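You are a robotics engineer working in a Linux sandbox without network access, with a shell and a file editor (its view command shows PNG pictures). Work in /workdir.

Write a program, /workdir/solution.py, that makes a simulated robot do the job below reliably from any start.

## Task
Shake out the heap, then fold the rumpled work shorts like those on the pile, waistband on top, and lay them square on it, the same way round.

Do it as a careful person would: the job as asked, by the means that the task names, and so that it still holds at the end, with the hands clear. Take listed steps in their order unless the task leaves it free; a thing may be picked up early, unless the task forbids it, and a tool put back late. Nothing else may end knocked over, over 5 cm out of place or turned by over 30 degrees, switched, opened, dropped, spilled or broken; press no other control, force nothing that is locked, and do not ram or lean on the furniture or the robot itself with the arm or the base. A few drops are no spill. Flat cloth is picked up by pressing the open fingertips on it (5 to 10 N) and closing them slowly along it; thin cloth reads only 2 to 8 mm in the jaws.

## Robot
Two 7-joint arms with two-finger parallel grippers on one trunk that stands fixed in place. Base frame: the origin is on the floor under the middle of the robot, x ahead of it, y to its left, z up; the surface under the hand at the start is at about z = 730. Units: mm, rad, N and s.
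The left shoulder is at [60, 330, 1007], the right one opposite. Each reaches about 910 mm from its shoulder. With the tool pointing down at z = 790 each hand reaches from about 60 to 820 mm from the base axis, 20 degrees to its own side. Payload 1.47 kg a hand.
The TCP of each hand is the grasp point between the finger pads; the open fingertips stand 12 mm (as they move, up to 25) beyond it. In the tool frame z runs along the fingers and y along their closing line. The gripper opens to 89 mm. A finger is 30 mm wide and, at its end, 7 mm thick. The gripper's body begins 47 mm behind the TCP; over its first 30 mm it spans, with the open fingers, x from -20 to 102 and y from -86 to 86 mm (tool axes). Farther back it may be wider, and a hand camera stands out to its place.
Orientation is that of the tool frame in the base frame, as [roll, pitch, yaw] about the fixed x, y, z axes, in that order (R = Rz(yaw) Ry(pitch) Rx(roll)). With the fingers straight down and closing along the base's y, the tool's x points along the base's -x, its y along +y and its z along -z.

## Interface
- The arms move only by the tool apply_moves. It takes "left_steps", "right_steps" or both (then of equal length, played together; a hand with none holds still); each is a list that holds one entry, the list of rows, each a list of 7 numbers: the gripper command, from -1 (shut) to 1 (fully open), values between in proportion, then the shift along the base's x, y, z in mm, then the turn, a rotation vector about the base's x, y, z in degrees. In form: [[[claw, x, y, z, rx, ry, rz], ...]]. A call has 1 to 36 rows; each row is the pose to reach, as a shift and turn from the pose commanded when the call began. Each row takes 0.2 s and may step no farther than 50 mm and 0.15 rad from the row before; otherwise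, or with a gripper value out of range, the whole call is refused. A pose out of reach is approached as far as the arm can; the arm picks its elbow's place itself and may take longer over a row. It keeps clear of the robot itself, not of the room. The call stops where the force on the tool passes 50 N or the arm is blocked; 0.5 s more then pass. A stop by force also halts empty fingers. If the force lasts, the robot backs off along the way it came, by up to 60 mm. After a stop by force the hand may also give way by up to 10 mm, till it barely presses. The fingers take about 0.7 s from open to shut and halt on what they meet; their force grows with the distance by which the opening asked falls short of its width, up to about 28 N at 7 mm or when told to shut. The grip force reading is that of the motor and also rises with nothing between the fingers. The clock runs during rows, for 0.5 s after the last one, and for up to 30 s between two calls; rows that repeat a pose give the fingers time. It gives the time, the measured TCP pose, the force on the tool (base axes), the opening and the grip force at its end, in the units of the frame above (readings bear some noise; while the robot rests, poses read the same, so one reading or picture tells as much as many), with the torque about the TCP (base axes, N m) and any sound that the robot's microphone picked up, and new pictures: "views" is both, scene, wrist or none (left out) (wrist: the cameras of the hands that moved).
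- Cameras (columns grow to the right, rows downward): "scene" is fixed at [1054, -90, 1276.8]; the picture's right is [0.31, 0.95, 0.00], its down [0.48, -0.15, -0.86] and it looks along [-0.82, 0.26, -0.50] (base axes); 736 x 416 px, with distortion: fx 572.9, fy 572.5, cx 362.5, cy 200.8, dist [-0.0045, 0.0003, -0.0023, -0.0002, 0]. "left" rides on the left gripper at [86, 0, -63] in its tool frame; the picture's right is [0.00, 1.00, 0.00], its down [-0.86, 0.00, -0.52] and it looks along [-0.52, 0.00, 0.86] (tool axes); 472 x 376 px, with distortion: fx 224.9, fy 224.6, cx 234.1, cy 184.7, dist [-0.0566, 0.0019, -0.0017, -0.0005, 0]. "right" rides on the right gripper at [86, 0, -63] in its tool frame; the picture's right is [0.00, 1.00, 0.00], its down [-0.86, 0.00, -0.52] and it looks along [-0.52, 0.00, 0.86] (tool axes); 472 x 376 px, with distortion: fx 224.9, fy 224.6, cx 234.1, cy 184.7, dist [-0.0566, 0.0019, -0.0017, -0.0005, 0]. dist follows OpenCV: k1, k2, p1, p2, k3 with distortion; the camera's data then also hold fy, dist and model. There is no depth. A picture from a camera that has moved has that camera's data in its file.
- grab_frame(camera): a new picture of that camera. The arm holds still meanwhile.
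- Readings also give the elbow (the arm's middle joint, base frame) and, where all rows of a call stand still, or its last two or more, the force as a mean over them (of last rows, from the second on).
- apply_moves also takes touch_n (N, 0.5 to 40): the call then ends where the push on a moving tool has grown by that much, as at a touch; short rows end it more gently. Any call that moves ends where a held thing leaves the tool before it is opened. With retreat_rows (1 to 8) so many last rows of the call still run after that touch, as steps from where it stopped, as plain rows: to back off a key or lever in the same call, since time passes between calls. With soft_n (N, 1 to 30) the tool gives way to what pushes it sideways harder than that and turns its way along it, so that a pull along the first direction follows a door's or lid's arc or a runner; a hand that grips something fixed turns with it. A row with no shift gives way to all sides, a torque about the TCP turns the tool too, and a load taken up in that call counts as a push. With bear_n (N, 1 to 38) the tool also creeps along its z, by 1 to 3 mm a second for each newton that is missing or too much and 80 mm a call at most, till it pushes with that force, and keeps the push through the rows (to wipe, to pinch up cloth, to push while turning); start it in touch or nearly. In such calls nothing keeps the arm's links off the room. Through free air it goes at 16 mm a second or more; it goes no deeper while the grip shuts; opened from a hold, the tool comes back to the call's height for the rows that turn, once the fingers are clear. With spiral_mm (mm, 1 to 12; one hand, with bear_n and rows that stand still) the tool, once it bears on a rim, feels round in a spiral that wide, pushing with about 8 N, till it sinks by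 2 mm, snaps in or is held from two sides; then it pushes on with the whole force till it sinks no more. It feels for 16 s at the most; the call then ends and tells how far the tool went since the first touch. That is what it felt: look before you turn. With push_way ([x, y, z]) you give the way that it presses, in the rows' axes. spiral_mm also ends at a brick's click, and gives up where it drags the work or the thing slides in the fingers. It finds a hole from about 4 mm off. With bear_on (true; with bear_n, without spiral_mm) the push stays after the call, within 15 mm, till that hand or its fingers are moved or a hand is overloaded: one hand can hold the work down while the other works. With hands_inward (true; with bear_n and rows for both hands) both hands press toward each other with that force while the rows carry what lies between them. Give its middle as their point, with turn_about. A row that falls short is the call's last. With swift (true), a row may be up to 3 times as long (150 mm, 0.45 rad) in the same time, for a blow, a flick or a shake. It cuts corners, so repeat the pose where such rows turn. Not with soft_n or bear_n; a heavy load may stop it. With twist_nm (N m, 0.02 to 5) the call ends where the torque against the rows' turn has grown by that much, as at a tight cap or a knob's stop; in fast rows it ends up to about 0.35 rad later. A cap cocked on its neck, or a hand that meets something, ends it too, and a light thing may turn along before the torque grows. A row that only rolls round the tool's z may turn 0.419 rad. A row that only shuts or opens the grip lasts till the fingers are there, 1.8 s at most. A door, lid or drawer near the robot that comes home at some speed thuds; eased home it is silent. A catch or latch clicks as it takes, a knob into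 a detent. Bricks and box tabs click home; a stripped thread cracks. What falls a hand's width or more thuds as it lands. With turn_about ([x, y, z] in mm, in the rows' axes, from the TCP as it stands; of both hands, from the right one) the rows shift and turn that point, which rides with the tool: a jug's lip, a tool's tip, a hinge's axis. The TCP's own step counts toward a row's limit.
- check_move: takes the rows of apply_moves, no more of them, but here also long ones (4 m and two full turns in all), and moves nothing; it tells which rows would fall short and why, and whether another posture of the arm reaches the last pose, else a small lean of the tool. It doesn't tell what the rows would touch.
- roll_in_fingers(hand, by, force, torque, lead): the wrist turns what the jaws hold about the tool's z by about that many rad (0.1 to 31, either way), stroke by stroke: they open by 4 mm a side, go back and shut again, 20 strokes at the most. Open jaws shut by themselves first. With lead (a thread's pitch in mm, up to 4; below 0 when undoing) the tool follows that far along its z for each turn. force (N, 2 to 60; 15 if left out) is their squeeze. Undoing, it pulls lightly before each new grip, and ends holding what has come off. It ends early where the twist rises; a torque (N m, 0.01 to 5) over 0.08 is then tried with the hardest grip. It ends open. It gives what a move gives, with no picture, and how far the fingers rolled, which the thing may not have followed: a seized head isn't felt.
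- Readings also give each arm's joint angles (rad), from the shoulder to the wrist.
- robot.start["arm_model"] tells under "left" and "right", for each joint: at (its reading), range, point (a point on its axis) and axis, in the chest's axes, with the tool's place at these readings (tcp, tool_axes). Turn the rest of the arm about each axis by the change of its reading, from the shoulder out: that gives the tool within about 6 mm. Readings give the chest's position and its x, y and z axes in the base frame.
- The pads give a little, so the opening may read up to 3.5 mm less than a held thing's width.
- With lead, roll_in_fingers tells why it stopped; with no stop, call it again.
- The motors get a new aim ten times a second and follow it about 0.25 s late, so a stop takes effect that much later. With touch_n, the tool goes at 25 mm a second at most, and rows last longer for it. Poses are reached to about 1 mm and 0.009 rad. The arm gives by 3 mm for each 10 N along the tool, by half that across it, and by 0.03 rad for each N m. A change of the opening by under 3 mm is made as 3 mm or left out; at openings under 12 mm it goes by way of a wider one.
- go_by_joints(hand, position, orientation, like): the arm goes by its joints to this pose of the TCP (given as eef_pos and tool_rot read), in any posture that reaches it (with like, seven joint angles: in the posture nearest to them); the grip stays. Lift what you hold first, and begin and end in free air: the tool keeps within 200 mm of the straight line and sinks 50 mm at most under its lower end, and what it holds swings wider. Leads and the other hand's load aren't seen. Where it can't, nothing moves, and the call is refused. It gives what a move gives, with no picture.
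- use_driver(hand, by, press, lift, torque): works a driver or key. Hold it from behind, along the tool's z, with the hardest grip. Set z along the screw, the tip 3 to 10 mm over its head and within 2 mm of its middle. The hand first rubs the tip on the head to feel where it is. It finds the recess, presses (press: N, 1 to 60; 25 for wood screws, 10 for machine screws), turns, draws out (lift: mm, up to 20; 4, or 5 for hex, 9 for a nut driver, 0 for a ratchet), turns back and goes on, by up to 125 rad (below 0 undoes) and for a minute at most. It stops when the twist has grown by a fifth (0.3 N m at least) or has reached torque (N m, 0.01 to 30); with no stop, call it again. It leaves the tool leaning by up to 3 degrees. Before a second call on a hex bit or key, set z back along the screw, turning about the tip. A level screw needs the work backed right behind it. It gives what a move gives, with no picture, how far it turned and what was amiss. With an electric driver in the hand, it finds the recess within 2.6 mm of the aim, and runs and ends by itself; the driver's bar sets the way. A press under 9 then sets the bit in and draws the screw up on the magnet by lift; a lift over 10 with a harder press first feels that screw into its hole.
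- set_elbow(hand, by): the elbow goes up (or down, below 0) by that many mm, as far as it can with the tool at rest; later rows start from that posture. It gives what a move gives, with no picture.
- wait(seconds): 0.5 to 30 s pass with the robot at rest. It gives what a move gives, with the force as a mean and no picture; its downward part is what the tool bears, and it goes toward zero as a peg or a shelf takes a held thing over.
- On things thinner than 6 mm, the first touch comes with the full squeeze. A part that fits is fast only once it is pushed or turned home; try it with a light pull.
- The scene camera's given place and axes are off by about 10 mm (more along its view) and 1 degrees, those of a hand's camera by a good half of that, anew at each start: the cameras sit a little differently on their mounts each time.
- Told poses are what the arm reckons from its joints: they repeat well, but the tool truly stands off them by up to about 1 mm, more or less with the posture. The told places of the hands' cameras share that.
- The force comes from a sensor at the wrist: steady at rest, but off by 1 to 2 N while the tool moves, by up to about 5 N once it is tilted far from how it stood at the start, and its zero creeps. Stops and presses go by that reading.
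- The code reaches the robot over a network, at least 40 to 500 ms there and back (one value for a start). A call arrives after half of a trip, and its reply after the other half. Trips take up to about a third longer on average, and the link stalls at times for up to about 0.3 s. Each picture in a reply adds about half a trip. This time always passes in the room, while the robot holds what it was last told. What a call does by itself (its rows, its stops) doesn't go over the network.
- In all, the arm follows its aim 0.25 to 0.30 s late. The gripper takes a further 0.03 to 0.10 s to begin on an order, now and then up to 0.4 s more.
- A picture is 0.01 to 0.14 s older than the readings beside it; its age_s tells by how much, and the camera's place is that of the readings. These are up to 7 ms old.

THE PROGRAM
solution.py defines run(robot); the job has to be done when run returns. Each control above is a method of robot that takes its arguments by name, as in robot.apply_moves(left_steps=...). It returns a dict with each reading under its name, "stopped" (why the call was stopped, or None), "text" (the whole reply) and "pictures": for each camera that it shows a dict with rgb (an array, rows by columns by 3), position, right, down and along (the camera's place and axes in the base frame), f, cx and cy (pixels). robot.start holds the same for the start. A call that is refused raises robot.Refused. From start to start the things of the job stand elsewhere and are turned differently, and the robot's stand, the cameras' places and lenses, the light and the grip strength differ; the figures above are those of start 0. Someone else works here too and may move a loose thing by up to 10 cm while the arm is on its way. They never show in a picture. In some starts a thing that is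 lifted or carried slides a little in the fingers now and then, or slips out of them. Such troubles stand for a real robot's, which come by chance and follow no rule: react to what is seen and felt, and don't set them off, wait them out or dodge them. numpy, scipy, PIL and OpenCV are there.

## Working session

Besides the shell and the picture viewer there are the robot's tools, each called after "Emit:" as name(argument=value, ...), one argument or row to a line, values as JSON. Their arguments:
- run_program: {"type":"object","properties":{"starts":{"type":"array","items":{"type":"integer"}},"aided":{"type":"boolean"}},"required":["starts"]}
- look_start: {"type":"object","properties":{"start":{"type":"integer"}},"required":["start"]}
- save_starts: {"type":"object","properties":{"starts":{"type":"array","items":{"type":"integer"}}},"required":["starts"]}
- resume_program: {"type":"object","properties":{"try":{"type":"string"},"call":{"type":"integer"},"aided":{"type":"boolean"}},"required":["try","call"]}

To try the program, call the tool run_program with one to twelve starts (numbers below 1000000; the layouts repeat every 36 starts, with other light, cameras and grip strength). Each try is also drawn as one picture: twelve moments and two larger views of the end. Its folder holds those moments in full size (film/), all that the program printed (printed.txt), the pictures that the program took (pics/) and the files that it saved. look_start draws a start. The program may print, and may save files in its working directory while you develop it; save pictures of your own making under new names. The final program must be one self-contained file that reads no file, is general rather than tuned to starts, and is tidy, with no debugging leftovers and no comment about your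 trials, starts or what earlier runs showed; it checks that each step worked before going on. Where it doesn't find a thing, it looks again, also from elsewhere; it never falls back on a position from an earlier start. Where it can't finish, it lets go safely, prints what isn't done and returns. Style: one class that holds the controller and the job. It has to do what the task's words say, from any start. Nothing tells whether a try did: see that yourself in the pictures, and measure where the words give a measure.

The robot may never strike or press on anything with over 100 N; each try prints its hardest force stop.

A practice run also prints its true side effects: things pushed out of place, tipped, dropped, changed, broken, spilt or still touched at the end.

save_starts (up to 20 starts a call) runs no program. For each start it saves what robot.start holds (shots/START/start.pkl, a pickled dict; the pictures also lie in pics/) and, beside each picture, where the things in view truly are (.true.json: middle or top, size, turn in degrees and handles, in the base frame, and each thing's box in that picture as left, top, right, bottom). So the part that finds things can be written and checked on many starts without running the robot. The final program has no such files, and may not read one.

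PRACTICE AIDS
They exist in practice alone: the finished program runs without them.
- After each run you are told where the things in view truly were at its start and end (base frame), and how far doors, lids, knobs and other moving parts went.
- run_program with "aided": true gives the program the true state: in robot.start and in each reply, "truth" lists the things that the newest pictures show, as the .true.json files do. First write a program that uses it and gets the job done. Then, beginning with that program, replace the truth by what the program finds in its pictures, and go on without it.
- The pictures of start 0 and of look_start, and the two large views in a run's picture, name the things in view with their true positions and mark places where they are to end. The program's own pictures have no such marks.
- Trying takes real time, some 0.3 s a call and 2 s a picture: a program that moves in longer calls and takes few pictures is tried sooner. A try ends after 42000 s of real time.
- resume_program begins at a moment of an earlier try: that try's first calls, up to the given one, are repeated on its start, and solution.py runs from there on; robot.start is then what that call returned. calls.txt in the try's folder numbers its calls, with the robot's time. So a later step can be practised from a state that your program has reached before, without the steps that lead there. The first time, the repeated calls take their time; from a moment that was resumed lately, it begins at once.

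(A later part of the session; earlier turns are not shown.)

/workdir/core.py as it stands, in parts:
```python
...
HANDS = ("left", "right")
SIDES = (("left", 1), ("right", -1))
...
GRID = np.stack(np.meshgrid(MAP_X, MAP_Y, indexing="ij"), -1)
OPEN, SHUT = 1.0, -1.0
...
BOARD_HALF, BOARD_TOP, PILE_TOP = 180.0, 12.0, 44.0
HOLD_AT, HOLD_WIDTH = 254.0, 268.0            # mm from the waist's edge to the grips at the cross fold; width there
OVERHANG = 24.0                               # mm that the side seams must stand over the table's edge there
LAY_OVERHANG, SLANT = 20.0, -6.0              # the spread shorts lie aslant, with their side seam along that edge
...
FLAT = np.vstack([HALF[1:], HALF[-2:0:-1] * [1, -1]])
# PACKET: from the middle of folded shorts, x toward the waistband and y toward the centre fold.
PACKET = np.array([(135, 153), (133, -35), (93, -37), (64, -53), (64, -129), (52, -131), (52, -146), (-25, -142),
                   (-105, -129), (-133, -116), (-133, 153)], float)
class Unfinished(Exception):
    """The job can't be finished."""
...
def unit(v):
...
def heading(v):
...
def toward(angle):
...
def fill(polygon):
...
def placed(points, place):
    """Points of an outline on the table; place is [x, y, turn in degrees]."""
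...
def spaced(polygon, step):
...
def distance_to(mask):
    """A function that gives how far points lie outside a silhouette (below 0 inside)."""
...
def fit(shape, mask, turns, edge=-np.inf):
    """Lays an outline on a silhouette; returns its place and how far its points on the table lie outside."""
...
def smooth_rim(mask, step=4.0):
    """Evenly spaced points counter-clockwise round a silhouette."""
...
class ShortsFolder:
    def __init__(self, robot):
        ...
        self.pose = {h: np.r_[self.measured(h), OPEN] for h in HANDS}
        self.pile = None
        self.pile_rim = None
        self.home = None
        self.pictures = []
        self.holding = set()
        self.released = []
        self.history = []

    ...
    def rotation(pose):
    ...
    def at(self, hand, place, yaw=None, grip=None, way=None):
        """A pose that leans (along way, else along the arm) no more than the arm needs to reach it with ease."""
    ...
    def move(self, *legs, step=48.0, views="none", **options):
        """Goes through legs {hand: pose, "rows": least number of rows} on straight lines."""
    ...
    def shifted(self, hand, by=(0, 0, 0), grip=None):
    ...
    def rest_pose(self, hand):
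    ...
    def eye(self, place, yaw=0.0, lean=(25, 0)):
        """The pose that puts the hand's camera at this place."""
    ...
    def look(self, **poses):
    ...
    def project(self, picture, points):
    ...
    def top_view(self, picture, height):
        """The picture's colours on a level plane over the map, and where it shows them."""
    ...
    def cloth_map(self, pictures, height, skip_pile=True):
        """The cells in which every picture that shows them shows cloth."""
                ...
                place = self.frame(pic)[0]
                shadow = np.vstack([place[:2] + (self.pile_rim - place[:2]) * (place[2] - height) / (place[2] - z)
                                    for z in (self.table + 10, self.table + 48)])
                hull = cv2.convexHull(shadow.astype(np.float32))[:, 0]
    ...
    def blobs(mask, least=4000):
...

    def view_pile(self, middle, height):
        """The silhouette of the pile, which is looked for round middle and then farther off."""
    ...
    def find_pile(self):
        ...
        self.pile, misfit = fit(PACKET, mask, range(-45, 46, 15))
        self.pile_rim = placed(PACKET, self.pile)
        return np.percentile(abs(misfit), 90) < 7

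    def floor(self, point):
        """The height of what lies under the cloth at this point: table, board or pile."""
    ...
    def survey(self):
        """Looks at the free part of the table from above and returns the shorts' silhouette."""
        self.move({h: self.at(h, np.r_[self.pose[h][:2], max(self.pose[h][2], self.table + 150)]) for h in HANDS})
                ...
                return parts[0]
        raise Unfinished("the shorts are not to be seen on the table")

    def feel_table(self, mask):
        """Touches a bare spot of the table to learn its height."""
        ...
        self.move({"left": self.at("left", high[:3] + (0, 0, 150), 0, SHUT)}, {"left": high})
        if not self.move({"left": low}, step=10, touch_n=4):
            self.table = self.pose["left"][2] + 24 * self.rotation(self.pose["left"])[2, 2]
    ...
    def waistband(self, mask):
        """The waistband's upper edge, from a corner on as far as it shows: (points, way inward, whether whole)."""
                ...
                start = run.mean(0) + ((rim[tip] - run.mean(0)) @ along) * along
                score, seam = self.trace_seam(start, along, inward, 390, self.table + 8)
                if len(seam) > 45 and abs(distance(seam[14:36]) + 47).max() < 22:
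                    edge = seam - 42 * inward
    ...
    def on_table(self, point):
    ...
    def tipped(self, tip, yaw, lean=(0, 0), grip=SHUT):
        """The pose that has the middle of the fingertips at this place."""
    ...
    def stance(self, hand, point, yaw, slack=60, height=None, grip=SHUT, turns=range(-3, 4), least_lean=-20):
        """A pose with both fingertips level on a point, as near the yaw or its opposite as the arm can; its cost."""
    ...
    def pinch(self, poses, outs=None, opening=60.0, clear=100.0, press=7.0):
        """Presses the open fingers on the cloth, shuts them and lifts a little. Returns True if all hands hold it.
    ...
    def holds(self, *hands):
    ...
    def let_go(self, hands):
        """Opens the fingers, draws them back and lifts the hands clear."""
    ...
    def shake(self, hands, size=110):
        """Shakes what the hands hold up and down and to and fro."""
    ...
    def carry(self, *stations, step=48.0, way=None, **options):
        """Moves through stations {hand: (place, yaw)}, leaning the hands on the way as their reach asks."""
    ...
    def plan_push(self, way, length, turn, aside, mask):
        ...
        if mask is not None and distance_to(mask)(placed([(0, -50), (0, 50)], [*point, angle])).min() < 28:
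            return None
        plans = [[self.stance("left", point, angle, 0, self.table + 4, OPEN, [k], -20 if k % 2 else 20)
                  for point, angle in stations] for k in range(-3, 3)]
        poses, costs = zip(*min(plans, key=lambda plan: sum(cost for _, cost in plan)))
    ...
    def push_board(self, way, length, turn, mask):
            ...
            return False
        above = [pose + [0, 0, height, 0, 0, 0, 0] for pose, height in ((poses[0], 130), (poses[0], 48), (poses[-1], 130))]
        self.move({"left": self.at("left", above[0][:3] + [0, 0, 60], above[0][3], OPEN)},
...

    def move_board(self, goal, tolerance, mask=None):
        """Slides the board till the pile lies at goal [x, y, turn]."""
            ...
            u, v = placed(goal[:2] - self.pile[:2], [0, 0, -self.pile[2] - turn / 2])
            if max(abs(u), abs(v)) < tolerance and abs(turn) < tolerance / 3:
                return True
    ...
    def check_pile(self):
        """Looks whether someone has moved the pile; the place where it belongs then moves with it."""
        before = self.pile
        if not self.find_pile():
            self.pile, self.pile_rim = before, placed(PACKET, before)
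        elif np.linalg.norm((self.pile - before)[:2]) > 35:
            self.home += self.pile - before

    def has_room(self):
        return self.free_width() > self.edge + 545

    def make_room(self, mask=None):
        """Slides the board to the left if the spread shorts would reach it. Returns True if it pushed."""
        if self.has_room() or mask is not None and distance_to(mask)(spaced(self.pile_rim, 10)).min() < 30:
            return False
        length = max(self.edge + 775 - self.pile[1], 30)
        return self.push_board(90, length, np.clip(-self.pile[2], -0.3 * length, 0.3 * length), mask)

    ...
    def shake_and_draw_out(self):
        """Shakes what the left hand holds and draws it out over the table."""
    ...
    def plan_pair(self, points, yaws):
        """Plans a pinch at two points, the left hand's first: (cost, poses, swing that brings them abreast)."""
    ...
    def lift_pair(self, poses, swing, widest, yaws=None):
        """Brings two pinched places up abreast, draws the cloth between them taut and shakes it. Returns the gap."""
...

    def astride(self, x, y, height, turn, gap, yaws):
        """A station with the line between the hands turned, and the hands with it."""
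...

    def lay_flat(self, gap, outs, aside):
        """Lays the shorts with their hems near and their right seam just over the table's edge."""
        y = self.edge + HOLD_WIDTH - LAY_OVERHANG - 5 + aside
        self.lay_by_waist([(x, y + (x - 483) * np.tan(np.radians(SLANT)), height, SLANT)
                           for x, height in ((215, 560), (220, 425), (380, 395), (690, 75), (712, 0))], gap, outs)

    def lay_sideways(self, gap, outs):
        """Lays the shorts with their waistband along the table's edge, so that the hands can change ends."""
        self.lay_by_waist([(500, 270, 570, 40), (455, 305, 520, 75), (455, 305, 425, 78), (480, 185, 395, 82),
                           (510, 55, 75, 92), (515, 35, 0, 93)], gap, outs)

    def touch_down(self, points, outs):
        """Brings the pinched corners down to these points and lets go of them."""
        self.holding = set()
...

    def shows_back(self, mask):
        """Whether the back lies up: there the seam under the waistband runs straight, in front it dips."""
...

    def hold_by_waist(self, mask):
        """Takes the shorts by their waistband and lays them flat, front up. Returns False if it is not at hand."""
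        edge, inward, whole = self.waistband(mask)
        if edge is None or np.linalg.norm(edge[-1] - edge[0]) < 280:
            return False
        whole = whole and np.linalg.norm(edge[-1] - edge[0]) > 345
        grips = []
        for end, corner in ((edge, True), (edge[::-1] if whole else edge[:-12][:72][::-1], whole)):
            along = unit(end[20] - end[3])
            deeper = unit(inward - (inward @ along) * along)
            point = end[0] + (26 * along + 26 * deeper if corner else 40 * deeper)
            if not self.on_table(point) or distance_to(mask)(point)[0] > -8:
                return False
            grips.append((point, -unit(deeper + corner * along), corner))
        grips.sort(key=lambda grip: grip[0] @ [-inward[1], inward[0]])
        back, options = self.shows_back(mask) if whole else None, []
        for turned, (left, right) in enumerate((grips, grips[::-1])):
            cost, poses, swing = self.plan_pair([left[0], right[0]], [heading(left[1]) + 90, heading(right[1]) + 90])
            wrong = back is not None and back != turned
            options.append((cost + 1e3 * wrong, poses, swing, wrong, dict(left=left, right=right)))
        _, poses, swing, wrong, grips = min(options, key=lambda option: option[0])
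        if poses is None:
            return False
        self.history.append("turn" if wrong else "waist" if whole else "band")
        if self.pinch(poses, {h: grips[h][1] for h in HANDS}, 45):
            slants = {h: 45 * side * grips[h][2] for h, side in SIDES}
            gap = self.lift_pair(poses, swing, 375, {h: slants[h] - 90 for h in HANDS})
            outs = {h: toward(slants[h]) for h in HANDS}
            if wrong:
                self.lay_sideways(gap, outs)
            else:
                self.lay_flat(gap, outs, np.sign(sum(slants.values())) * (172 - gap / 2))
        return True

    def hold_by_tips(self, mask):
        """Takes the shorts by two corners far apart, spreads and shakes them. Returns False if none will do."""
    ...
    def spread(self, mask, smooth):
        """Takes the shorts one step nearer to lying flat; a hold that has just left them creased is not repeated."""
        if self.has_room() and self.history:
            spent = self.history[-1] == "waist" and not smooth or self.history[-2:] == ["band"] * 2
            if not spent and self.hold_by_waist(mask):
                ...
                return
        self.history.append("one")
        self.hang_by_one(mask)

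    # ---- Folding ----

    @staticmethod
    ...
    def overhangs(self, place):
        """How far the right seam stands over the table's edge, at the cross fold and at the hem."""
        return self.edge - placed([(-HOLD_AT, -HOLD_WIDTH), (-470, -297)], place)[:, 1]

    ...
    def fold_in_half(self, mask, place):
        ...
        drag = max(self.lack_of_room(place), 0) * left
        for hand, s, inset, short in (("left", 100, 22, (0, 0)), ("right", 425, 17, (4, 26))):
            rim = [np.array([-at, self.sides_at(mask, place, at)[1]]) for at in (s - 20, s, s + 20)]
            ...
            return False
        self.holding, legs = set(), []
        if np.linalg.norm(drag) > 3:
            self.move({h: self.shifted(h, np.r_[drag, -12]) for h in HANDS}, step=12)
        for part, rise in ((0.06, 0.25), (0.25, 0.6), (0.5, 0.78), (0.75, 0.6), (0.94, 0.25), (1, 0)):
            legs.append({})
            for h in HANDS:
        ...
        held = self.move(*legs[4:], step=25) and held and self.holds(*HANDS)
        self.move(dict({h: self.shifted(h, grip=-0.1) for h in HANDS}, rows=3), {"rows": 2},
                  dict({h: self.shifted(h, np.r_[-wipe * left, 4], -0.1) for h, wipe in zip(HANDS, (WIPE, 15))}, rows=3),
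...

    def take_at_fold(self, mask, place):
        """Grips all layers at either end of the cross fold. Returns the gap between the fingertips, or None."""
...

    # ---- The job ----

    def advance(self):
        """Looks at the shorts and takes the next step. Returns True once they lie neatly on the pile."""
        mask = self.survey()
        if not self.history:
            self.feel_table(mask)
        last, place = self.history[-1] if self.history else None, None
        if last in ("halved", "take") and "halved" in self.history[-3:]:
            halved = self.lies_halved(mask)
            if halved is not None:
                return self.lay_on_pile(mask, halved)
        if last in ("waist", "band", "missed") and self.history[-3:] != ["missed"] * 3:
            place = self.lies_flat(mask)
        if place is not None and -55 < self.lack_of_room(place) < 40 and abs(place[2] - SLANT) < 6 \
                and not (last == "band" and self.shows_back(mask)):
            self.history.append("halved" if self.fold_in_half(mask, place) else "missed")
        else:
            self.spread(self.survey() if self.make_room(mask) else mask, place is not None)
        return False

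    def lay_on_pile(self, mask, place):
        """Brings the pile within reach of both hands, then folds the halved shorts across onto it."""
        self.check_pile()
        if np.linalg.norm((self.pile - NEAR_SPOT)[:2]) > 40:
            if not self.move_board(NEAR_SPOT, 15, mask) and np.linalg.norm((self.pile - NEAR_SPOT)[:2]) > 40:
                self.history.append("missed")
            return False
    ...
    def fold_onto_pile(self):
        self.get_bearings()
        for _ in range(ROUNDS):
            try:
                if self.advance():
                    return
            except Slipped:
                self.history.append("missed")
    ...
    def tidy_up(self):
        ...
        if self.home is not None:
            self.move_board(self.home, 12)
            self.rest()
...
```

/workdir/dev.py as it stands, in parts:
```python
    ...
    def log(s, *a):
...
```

View /workdir/tmp/a.png

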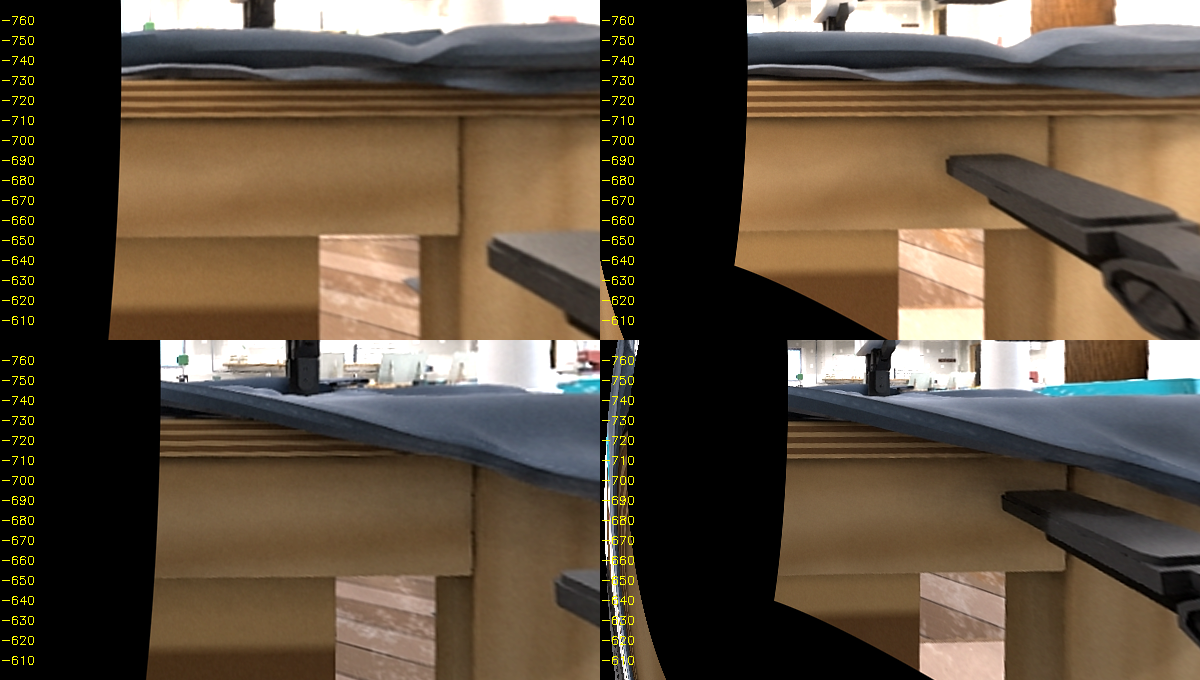

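```bash
cd /workdir && cat > tmp/neat.py <<'E'
import sys; sys.path.insert(0,'/workdir')
from off import *
rows=[]
for p in [p for r in sys.argv[1:] for p in sorted(glob.glob('runs/%s_*/top_*.pkl'%r))]:
    f,d=load(p)
    if d['tag'] not in ('final','draped','laid') or d['mask'] is not None: continue
    pile=d['pile']; U,V=np.meshgrid(np.arange(200,-200,-2.),np.arange(220,-200,-2.),indexing='ij')
    P=placed(np.dstack([U,V]),pile); P=np.dstack([P,np.full(U.shape,f.table+44+20)])
    ims=[];r=[]
    for pic in f.pictures:
        u,v=f.project(pic,P); c=cv2.remap(pic['rgb'].astype('f4'),u,v,cv2.INTER_CUBIC); ims.append(c)
        g=np.log(c.mean(2)+5); hp=cv2.GaussianBlur(g,(0,0),2)-cv2.GaussianBlur(g,(0,0),7)
        reg=(U>-95)&(U<60)&(V<115)&(V>0); r.append(np.sqrt((hp[reg]**2).mean())*1000)
    im=ims[0]; g=np.median(im[60:140,60:110]); im=np.ascontiguousarray(np.clip((im-g)*2.2+130,0,255).astype('u1')[...,::-1])
    cv2.polylines(im,[np.round((np.array([220,200])-PACKET[:,::-1])/2).astype(int)],True,(0,255,255),1)
    t=d['truth']; rows.append((min(r),im,'%s %.0f %.0f z%d'%(lab(p)[1:-3],min(r),max(r),t['top_z']-774 if t else 0)))
rows.sort(key=lambda r:r[0]); print(len(rows))
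cv2.imwrite('tmp/a.png',montage([r[1] for r in rows],7 if len(rows)>12 else 4,1.05 if len(rows)>12 else 1.8,[r[2] for r in rows]))
E
python3 - <<'E'
import pickle,glob,collections
c=collections.Counter()
for p in glob.glob('/workdir/runs/0[12]*/top_*.pkl'):
    d=pickle.load(open(p,'rb'))
    if d['mask'] is None: c[p.split('/')[-2][:3],d['tag']]+=1
print(sorted(c.items()))
E
python3 tmp/neat.py 019 020 021 025
```

```text
[(('012', 'final'), 4), (('012', 'pile'), 12), (('017', 'final'), 4), (('017', 'waist'), 13), (('019', 'final'), 8), (('019', 'patted'), 8), (('019', 'waist'), 12), (('021', 'final'), 7), (('025', 'final'), 6)]
21/workdir/tmp/neat.py:12: RuntimeWarning: invalid value encountered in log
  g=np.log(c.mean(2)+5); hp=cv2.GaussianBlur(g,(0,0),2)-cv2.GaussianBlur(g,(0,0),7)
```

View /workdir/tmp/a.png

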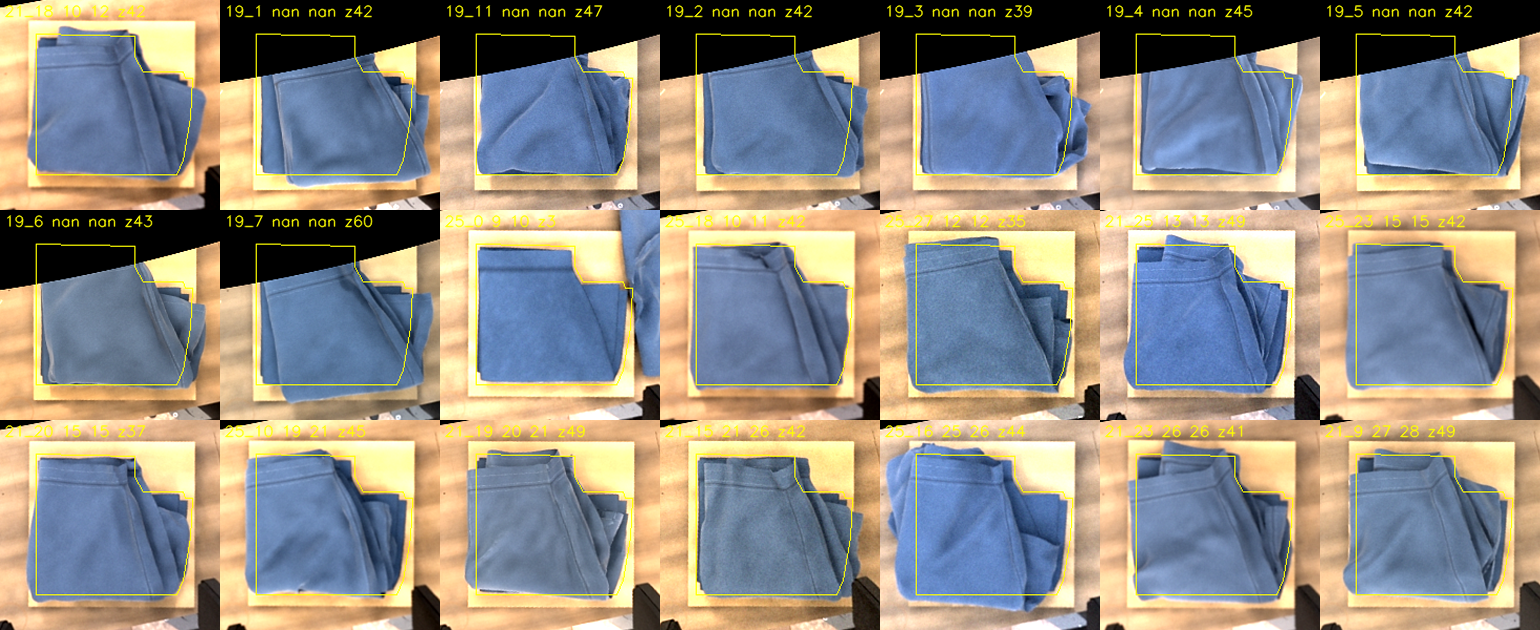

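```bash
cd /workdir && cp core.py tmp/core025.py && cat ed.py && python3 - <<'E'
from ed import Ed
e=Ed('core.py')
e.cut('OVERHANG = 24.0','# PACKET: from the middle','''OVERHANG = 27.0                               # mm that the side seams must stand over the table's edge there
LAY_OVERHANG, SLANT = 18.0, -7.0              # the spread shorts lie aslant, with their side seam along that edge
NEAR_SPOT = np.array([450.0, 425.0, -12.0])   # where both hands reach the pile
ROUNDS, PATIENCE = 40, 1700.0                 # most steps, and most seconds, to spend on the shorts
INSET, HAND_V, END_U = 26, (123, 130), -110
# Outlines in mm. HALF and FLAT: x from the waist's edge (0) to the hems, y from the centre line.
HALF = np.array([(0, 0), (0, 187), (-40, 193), (-70, 207), (-150, 238), (-254, 265), (-350, 287), (-425, 295),
                 (-473, 294), (-467, 42), (-330, 23), (-290, 15), (-283, 0)], float) * [1, -1]
FLAT = np.vstack([HALF[1:], HALF[-2:0:-1] * [1, -1]])
''')
e.rep('''        self.pile = None
        self.pile_rim = None
''','''        self.pile = None
        self.pile_shape = PACKET
''')
e.rep('''                shadow = np.vstack([place[:2] + (self.pile_rim - place[:2]) * (place[2] - height) / (place[2] - z)
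''','''                rim = placed(PACKET, self.pile)
                shadow = np.vstack([place[:2] + (rim - place[:2]) * (place[2] - height) / (place[2] - z)
''')
e.cut('    def view_pile(','    def floor(','''    def view_pile(self, height):
        """The silhouettes of the pile and of other cloth in view; it is looked for near, then farther off."""
        middle = np.array([540.0, 620.0]) if self.pile is None else self.pile[:2]
        for shift in ((0, 0), (0, 120), (0, -120)):
            self.pictures = [self.look(left=self.eye([*(middle + shift + aside), self.table + 450], 0, lean))["left"]
                             for aside, lean in (((0, 40), (22, 0)), ((110, -60), (8, 10)))]
            parts = self.blobs(self.cloth_map(self.pictures, self.table + height, skip_pile=False), 30000)
            if parts:
                return sorted(parts, key=lambda part: -GRID[part][:, 1].mean())
        raise Unfinished("the pile is not to be seen")

    def find_pile(self):
        """Finds where the pile lies and how it is turned, unless its outline is unclear."""
        mask = self.view_pile(PILE_TOP + (-6 if self.pile_shape is PACKET else 14))[0]
        place, misfit = fit(self.pile_shape, mask, range(-45, 46, 15))
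        if self.pile is None or np.percentile(abs(misfit), 75) < 7:
            self.pile = place

''')
e.rep('''        """Looks at the free part of the table from above and returns the shorts' silhouette."""''','''        """Looks at the free part of the table from above. Returns the shorts' silhouette, or None."""''')
e.rep('''        raise Unfinished("the shorts are not to be seen on the table")

    def feel_table''','''        return None

    def feel_table''')
e.rep('step=10, touch_n=4)','step=2.5, touch_n=4)')
e.rep('inward, 390, self.table + 8)','inward, 440, self.table + 8)')
e.rep('if len(seam) > 45 and abs','if 45 < len(seam) < 105 and abs')
e.rep('''@ inward) < 25 \\
                        and np.linalg.norm(last - edge[-1]) < 70''','''@ inward) < 32 \\
                        and np.linalg.norm(last - edge[-1]) < 90''')
e.cut('        above = [pose + [0, 0, height','    def move_board(','''        for back in (0, 22):
            start = poses[0] - np.r_[back * toward(self.pile[2] + way), np.zeros(5)]
            high, low = (start + [0, 0, height, 0, 0, 0, 0] for height in (130, 48))
            self.move({"left": self.at("left", high[:3] + [0, 0, 60], high[3], OPEN)}, {"left": high}, {"left": low})
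            if self.move({"left": start}, touch_n=5) or self.pose["left"][2] < start[2] + 5:
                if self.move(*({"left": pose} for pose in poses[1:]), step=20):
                    self.pile += part * np.r_[length * toward(self.pile[2] + way + forced * part / 2), forced]
                break
        self.move({"left": self.shifted("left", (0, 0, 130))})
        self.find_pile()
        return True

''')
e.rep('abs(turn) < tolerance / 3','abs(turn) < tolerance / 2.5')
e.cut('        before = self.pile\n','    def has_room','''        before = self.pile
        self.find_pile()
        if np.linalg.norm((self.pile - before)[:2]) > 35:
            self.home += self.pile - before

''')
e.cut('    def make_room(','        length = max(self.edge + 775','''    def make_room(self, mask=None):
        """Slides the board to the left if the spread shorts would reach it. Returns True if it pushed."""
        rim = spaced(placed(PACKET, self.pile), 10)
        if self.has_room() or mask is not None and distance_to(mask)(rim).min() < 30:
            return False
''')
e.cut('    def astride(','    def touch_down(','''    def lay_flat(self, gap, outs, aside):
        """Draws shorts that hang by the waist over the table: hems near, the right seam just over its edge."""
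        middle = self.edge + HOLD_WIDTH - LAY_OVERHANG - 5 + aside
        yaws = {h: np.clip(self.pose[h][3] + SLANT, -135, 135) for h in HANDS}

        def corners(x):
            y = middle + (x - 483) * np.tan(np.radians(SLANT))
            return {h: (x, y) + side * gap / 2 * toward(90 + SLANT) for h, side in SIDES}
        self.carry(*({h: ([*point, self.table + height], yaws[h]) for h, point in corners(x).items()}
                     for x, height in ((215, 560), (220, 425), (380, 395), (690, 75))))
        self.touch_down(corners(712), {h: toward(heading(out) + SLANT) for h, out in outs.items()})

''')
e.cut('    def shows_back(','    def hold_by_tips(','''    def hold_by_waist(self, mask):
        """Takes the shorts by their waistband and lays them flat. Returns False if it is not at hand."""
        edge, inward, whole = self.waistband(mask)
        length, distance = 0 if edge is None else np.linalg.norm(edge[-1] - edge[0]), distance_to(mask)
        whole = whole and length > 345
        if length < 280 or not whole and self.history[-1] == "band":
            return False
        way = (edge[-1] - edge[0]) / length
        if whole:
            other = edge[::-1], True
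        elif distance(edge[0] + 357 * way + 15 * inward)[0] < -6:
            other = np.vstack([edge[:86], edge[0] + 372 * way])[::-1], True
        else:
            other = edge[:-12][:72][::-1], False
        grips = []
        for end, corner in ((edge, True), other):
            along = unit(end[20] - end[3])
            deeper = unit(inward - (inward @ along) * along)
            point = end[0] + (26 * along + 26 * deeper if corner else 40 * deeper)
            if not self.on_table(point) or distance(point)[0] > -8:
                return False
            grips.append((point, -unit(deeper + corner * along), corner))
        options = [(*self.plan_pair([left[0], right[0]], [heading(left[1]) + 90, heading(right[1]) + 90]),
                    dict(left=left, right=right)) for left, right in (grips, grips[::-1])]
        _, poses, swing, grips = min(options, key=lambda option: option[0])
        if poses is None:
            return False
        self.history.append("waist" if whole else "band")
        if self.pinch(poses, {h: grips[h][1] for h in HANDS}, 45):
            slants = {h: 45 * side * grips[h][2] for h, side in SIDES}
            gap = self.lift_pair(poses, swing, 375, {h: slants[h] - 90 for h in HANDS})
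            self.lay_flat(gap, {h: toward(slants[h]) for h in HANDS}, np.sign(sum(slants.values())) * (172 - gap / 2))
        return True

''')
e.cut('            spent = self.history[-1] == "waist"','        self.history.append("one")\n        self.hang_by_one','''            if (smooth or self.history[-1] != "waist") and self.hold_by_waist(mask):
                return
            if self.history[-1] in ("one", "tips", "band", "waist") and self.history[-3:] != ["tips"] * 3 \\
                    and self.hold_by_tips(mask):
                return
''')
e.rep('(-470, -297)], place)','(-470, -294)], place)')
e.rep('''for hand, s, inset, short in (("left", 100, 22, (0, 0)), ("right", 425, 17, (4, 26))):''','''for hand, s, inset, short in (("left", 100, 22, (0, 0)), ("right", 425, 17, (4, 26))):''')
e.rep('''        self.holding, legs = set(), []
''','''        self.holding, legs = set(), []
        # A thick pleat makes the leg curl under the fingers, and that length unrolls when they open.
        pleat = self.reading["right_width"] + 0.035 * self.reading["right_finger_force"]
        end["right"] = end["right"] + np.interp(pleat, (3.2, 4.2), (0, 30)) * left
''')
e.cut('        self.move(dict({h: self.shifted(h, grip=-0.1) for h in HANDS}, rows=3)','        self.released = []\n        return held','''        wipes = dict(left=42, right=15)
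        self.move(dict({h: self.shifted(h, grip=-0.1) for h in HANDS}, rows=3), {"rows": 2},
                  dict({h: self.shifted(h, np.r_[-wipes[h] * left, 4], -0.1) for h in HANDS}, rows=3),
                  {h: self.shifted(h, np.r_[-(wipes[h] + 15) * left, 60], -0.1) for h in HANDS})
''')
e.cut('    def take_at_fold(','    # ---- The job ----','''    def grip_overhang(self, point, turn):
        """Takes the seams that stand over the table's edge from the side. Returns the fingertips' place, or None."""
        left = toward(turn + 90)

        def beside(back, height, grip):
            pose = self.tipped([*(point - back * left), self.table + height], turn, 85 * left)
            return {"right": np.r_[pose[:6], grip]}
        if not self.move(beside(80, 170, OPEN), beside(80, -8, OPEN), beside(12, -8, OPEN)):
            return None
        for _ in range(3):
            self.move(beside(-19, -8, OPEN), touch_n=8)
            self.move(dict(beside(-13, 2, 0.4), rows=2), beside(-4, 8, 0.26), beside(0, 5, -0.4), beside(0, 4, SHUT),
                      {"rows": 2})
            if self.reading["right_width"] < 14:
                return point
            point = point - 5 * left      # the jaws have the table's top
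            self.move(dict(right=self.shifted("right", grip=OPEN), rows=3), beside(12, -8, OPEN))
        return None

    def take_at_fold(self, mask, place):
        """Grips all layers at either end of the cross fold. Returns the gap between the fingertips, or None."""
        left = toward(place[2] + 90)
        fold = placed([-HOLD_AT, self.sides_at(mask, place, HOLD_AT - 20)[1]], place)
        pose = self.stance("left", fold - INSET * left, place[2], 0, self.table + 4, turns=[0])[0]
        right = placed([-HOLD_AT, self.sides_at(mask, place, HOLD_AT)[0]], place)
        pull = self.edge - OVERHANG - min(right[1], fold[1] - HOLD_WIDTH + 10)
        if pose is None or not self.pinch({"left": pose}, {"left": left}, INSET + 20, press=8):
            return None
        self.holding = set()
        self.move(*({"left": pose + np.r_[way * left, 6, np.zeros(4)]} for way in (0, pull)), step=12)
        seam = self.grip_overhang(fold - left * (fold[1] - self.edge + 9) / left[1], place[2])
        if seam is None or not self.holds(*HANDS):
            self.let_go(HANDS)
            return None
        self.holding = set(HANDS)
        return np.linalg.norm(fold - seam) + pull - INSET

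    def drape_on_pile(self, gap):
        """Lets both ends hang from the cross fold and draws them onto the pile, the legs underneath."""
        turn = heading(self.pose["right"][4:6]) - 90
        yaw = self.pose["left"][3] - turn
        here = (self.pose["left"][:3] + 24 * self.rotation(self.pose["left"])[:, 2])[:2]

        def hold(point, angle, height, low=0.0):
            left = toward(angle + 90)
            return {"left": self.tipped([*point, height], yaw + angle, 10 * (1 - low) * toward(angle)),
                    "right": self.tipped([*(point - (gap - 1) * left), height], angle, (85 - 25 * low) * left)}

        def over(u, height, low=0.0):
            v = HAND_V[0] + low * (HAND_V[1] - HAND_V[0])
            return hold(placed([u, v], self.pile), self.pile[2], self.table + PILE_TOP + height, low)
        if not self.move(hold(here, turn, self.table + 40), hold(here, turn, self.table + 370), step=35):
            raise Slipped
        self.shake(HANDS, 60)
        if not (self.move(over(200, 280), {"rows": 3})
                and self.move(over(200, 212), over(110, 200), over(10, 115, 0.4), step=20)):
            raise Slipped
        self.holding = set()
        for _ in range(2):
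            if self.move(over(-75, 40, 0.9), over(END_U, 15, 1), step=15):
                break
        out = {h: np.r_[side * toward(self.pile[2] + 90), 0] for h, side in SIDES}
        self.move(dict({h: self.shifted(h, (0, 0, 4), -0.6) for h in HANDS}, rows=3), {"rows": 2})
        self.move({h: self.shifted(h, 50 * out[h]) for h in HANDS}, step=15)
        self.move({h: self.shifted(h, 10 * out[h] + (0, 0, 50)) for h in HANDS},
                  {h: self.at(h, self.pose[h][:3] + 70 * out[h] + (0, 0, 220)) for h in HANDS})
        self.move({"right": self.rest_pose("right")})

    def measure_packet(self):
        """How far cloth reaches beyond the pile's near, right, far and left edge, and how creased its top is."""
        parts = self.view_pile(PILE_TOP + 14)
        self.pile_shape = placed(smooth_rim(parts[0], 10) - self.pile[:2], [0, 0, -self.pile[2]])
        rim = placed(GRID[np.any(parts, 0)] - self.pile[:2], [0, 0, -self.pile[2]])
        beyond = np.r_[PACKET.min(0) - rim.min(0), rim.max(0) - PACKET.max(0)]
        shade = np.log(self.top_view(self.pictures[0], self.table + PILE_TOP + 20)[0].mean(2) + 5)
        creases = ndimage.gaussian_filter(shade, 2) - ndimage.gaussian_filter(shade, 7)
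        return beyond, creases[fill(placed([(-95, 0), (60, 0), (60, 115), (-95, 115)], self.pile))].std()

    def lies_neatly(self):
        """Whether the shorts lie smooth and square on the pile; the first attempts are judged more strictly."""
        beyond, creases = self.measure_packet()
        limit = min(14 + 3 * self.history.count("take"), 23)
        return (beyond - (3, 6, 0, 0)).max() < limit and creases < 0.04

    def lift_off_pile(self):
        """Takes the badly laid shorts off the pile again."""
        self.history.append("one")
        self.make_room()
        for spot, opening in (((85, 45), 40), ((-40, 30), 40), ((-40, 30), 55)):
            pose = self.stance("left", placed(spot, self.pile), self.pile[2], 90, self.table + PILE_TOP + 14)[0]
            if pose is not None and self.pinch({"left": pose}, opening=opening, press=5):
                self.pile_shape = PACKET
                self.carry({"left": ([*pose[:2], self.table + 480], None)})
                self.shake_and_draw_out()
                self.find_pile()
                return
        raise Unfinished("the shorts lie on the pile, but not neatly")

''')
e.cut('        mask = self.survey()\n        if not self.history:','    def lay_on_pile(','''        mask = self.survey()
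        if mask is None:
            if "take" not in self.history[-2:]:
                raise Unfinished("the shorts are not to be seen on the table")
            self.lift_off_pile()
            return False
        if not self.history:
            self.feel_table(mask)
            self.history.append("begun")
        last, place = self.history[-1], None
        if last in ("halved", "take") and "halved" in self.history[-3:]:
            halved = self.lies_halved(mask)
            if halved is not None:
                return self.lay_on_pile(mask, halved)
        if last in ("waist", "band", "missed") and self.history[-3:] != ["missed"] * 3:
            place = self.lies_flat(mask)
        if place is not None and -38 < self.lack_of_room(place) < 30 and abs(place[2] - SLANT) < 6:
            self.history.append("halved" if self.fold_in_half(mask, place) else "missed")
        elif not self.make_room(mask):
            self.spread(mask, place is not None)
        return False

''')
e.rep('if self.has_room() and self.history:','if self.has_room() and self.history[-1] != "begun":')
e.rep('''        self.history.append("one")
        self.lift_off_pile()
        self.find_pile()
        return False
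''','''        if self.reading["t"] > PATIENCE - 450:
            raise Unfinished("the shorts lie on the pile, but not neatly")
        self.lift_off_pile()
        return False
''')
e.rep('''        for _ in range(ROUNDS):
            try:
''','''        for _ in range(ROUNDS):
            if self.reading["t"] > PATIENCE:
                break
            try:
''')
e.rep('self.move_board(self.home, 12)','self.move_board(self.home, 18)')
e.save()
E
grep -n 'pile_rim\|TURNS\|WIPE\|"turn"' core.py; cat tmp/dry.py; cat fake.py | head -80
```

```text
class Ed:
    def __init__(e, name): e.name = name; e.s = open(name).read()
    def rep(e, a, b, n=1):
        if e.s.count(a) != n: print('MISMATCH', e.s.count(a), a[:90]); return
        e.s = e.s.replace(a, b)
    def cut(e, start, end, new=''):
        a = e.s.index(start); b = e.s.index(end, a+1); e.s = e.s[:a]+new+e.s[b:]
    def save(e): open(e.name, 'w').write(e.s)
"""dry run of solution.py on a kinematic fake robot with recorded survey pictures"""
import sys, os, pickle, glob, random, numpy as np
from scipy.spatial.transform import Rotation as Rot
sys.path.insert(0, '/workdir'); os.makedirs('/tmp/dry_start1', exist_ok=True); os.chdir('/tmp/dry_start1')
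import solution as S
st = pickle.load(open('/workdir/shots/0/start.pkl', 'rb'))
class Fake:
    class Refused(Exception): pass
    start = st
    def __init__(s, slip): s.r = dict(st, stopped=None, text=''); s.slip = slip; s.n = 0
    def apply_moves(s, views='none', **kw):
        r = dict(s.r, stopped=None, text=''); s.n += 1
        for h in S.HANDS:
            if h+'_steps' not in kw: continue
            rows = np.array(kw[h+'_steps'][0]); k = 3 if kw.get('swift') else 1
            assert 1 <= len(rows) <= 36 and abs(rows[:, 0]).max() <= 1
            d = np.linalg.norm(np.diff(np.vstack([[0, 0, 0], rows[:, 1:4]]), axis=0), axis=1).max()
            R = Rot.from_rotvec(np.vstack([[0, 0, 0], rows[:, 4:]]), degrees=True); a = (R[1:]*R[:-1].inv()).magnitude().max()
            assert d <= 50*k and a <= .15*k, (d, a)
            r[h+'_eef_pos'] = list(np.array(r[h+'_eef_pos'])+rows[-1, 1:4])
            r[h+'_tool_rot'] = list((R[-1]*Rot.from_euler('xyz', r[h+'_tool_rot'])).as_euler('xyz'))
            was = r[h+'_width']; r[h+'_width'] = 4. if rows[-1, 0] == -1 else (rows[-1, 0]+1)*44.5
            if was == 4 and r[h+'_width'] == 4 and random.random() < s.slip: r[h+'_width'] = 0.; r['stopped'] = 'x'; r['text'] = 'stopped in row 1 (%s hand): the held thing left the tool' % h
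            elif was == 0 and r[h+'_width'] == 4: r[h+'_width'] = 0.
            q = list(r[h+'_joint angles']); P = np.array(r[h+'_eef_pos']); yaw = s.owner.want[h]
            q[6] = np.radians(yaw-S.heading(P-s.owner.shoulder[h]))*(1 if h == 'left' else -1); q[2] = 0; r[h+'_joint angles'] = q
            if s.owner.stretch_of(h, np.r_[P, yaw, s.owner.lean[h], 0]) > 649: print('FAR', h, P.round(), s.owner.history[-1:])
        r['t'] += .2*len(rows)+.6; r['pictures'] = {h: dict(s.owner.pictures[0]) for h in S.HANDS} if s.owner.pictures else {}
        s.r = r; return r
base = getattr(S, 'Dev', S.ShortsFolder)
class Dry(base):
    limit = 1e9; redo_until = 0
    want = {}; lean = {}
    def play(s, rows, **o):
        for h, p in rows[-1].items(): s.want[h] = p[3]; s.lean[h] = p[4:6]
        return super().play(rows, **o)
    def get_bearings(s):
        d = s.data[0]; s.mount = d['mount']; s.pile = d['pile']; s.pile_rim = d['pile_rim']; s.home = s.pile.copy(); s.edge = -78.; s.pictures = d['pictures']
    def survey(s):
        s.rest(); d = s.data[min(s.i, len(s.data)-1)]; s.i += 1; s.pictures = s.seen = d['pictures']; s.mask = d['mask']; s.polys = []; return d['mask']
    def find_pile(s): s.pile_rim = S.placed(S.PACKET, s.pile); return True
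    def view_pile(s, middle, height): return S.fill(S.placed(S.PACKET, s.pile))
    def push_board(s, way, length, turn, mask):
        ok = super().push_board(way, length, turn, mask)
        if ok: s.pile = s.pile+np.r_[length*S.toward(s.pile[2]+way+turn/2), turn]; s.find_pile()
        return ok
    def save(s, tag=''): pass
for seed, (run, slip, redo) in enumerate([(sys.argv[1], 0, 0), (sys.argv[1], 0, 1e9), (sys.argv[1], .08, 0), (sys.argv[2], .03, 0)]):
    random.seed(seed); S.ROUNDS = 11
    f = Fake(slip); s = Dry(f); f.owner = s; s.i = 0; s.redo_until = redo
    s.data = [d for d in (pickle.load(open(p, 'rb')) for p in sorted(glob.glob('/workdir/runs/%s/top_*.pkl' % run))) if d['tag'] != 'final' and (d['tag'] != 'patted' or d['mask'] is not None)]
    for d in s.data:
        if d['mask'] is None:
            s.mount = d['mount']; s.pile_rim = d['pile_rim']; d['mask'] = s.blobs(s.cloth_map(d['pictures'], 736))[0]
    s.data.insert(1, s.data[1])
    s.work(); print(s.history, f.n, round(f.r['t']))
"""kinematic dry run of solution.py with recorded pictures: checks row limits, reach and crashes"""
import sys, pickle, numpy as np, runpy, os
from scipy.spatial.transform import Rotation as Rot
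sys.path.insert(0,'/workdir')
import core
s=pickle.load(open('/workdir/shots/0/start.pkl','rb'))
class R: start=s
f=core.ShortsFolder(R)
for h in core.HANDS:
    print(f.pose[h].round(1), np.abs(f.rotation(f.pose[h])-Rot.from_euler('xyz',s[h+'_tool_rot']).as_matrix()).max())
p=np.array([500,200,900,40,20,-10,1.]); print(f.rotation(p).round(2))
f.reading=dict(s); f.reading['left_tool_rot']=Rot.from_matrix(f.rotation(p)).as_euler('xyz'); f.reading['left_joint angles']=[0]*7; print(f.measured('left'))
from lib0 import Arm
A={h:Arm(s['arm_model'][h],np.array([0,0,1007.])) for h in core.HANDS}
def chk(h,p):
    q,e=A[h].ik(p[:3],f.rotation(p)); pts=A[h].fk(q)[2]; print(h,p.round(),q.round(2),round(e,1),round(np.linalg.norm(pts[4]-pts[0])),round(f.stretch_of(h,p)))
for h,pl in [('left',[600,150,1400]),('left',[780,130,1360]),('left',[270,130,790]),('left',[770,390,1320]),('right',[770,-90,1320]),('right',[770,50,1320]),('left',[260,390,775]),('right',[260,-90,775])]:
    chk(h,f.at(h,pl,0))
for a in (([500, 170, 1230],0,(10, -5)), ([660, 170, 1230],0,(22, -5))): chk('left',f.eye(*a))
for a,b in (
            (([560, 620, 1180], 0, (25, 0)), ([560, -20, 1180], 20, (18, 15))),
            (([540, 640, 1100], 60, (20, 5)), ([540, -20, 1100], 80, (10, 25))),
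            (([620, 440, 1150], -60, (10, -10)), ([580, -20, 1130], -30, (12, 5))),
            (([700, 520, 1100], 0, (0, 5)), ([680, -80, 1100], 20, (-5, 20))),
            (([580, 380, 1200], -10, (35, 5)), ([580, -150, 1150], 30, (25, 30)))):
    chk('left',f.eye(*a)); chk('right',f.eye(*b))
import time; t=time.time(); print(f.pinch_pose('left',np.array([820.,200]),90),time.time()-t); t=time.time(); f.at('left',[500,200,900]); print(time.time()-t)
```

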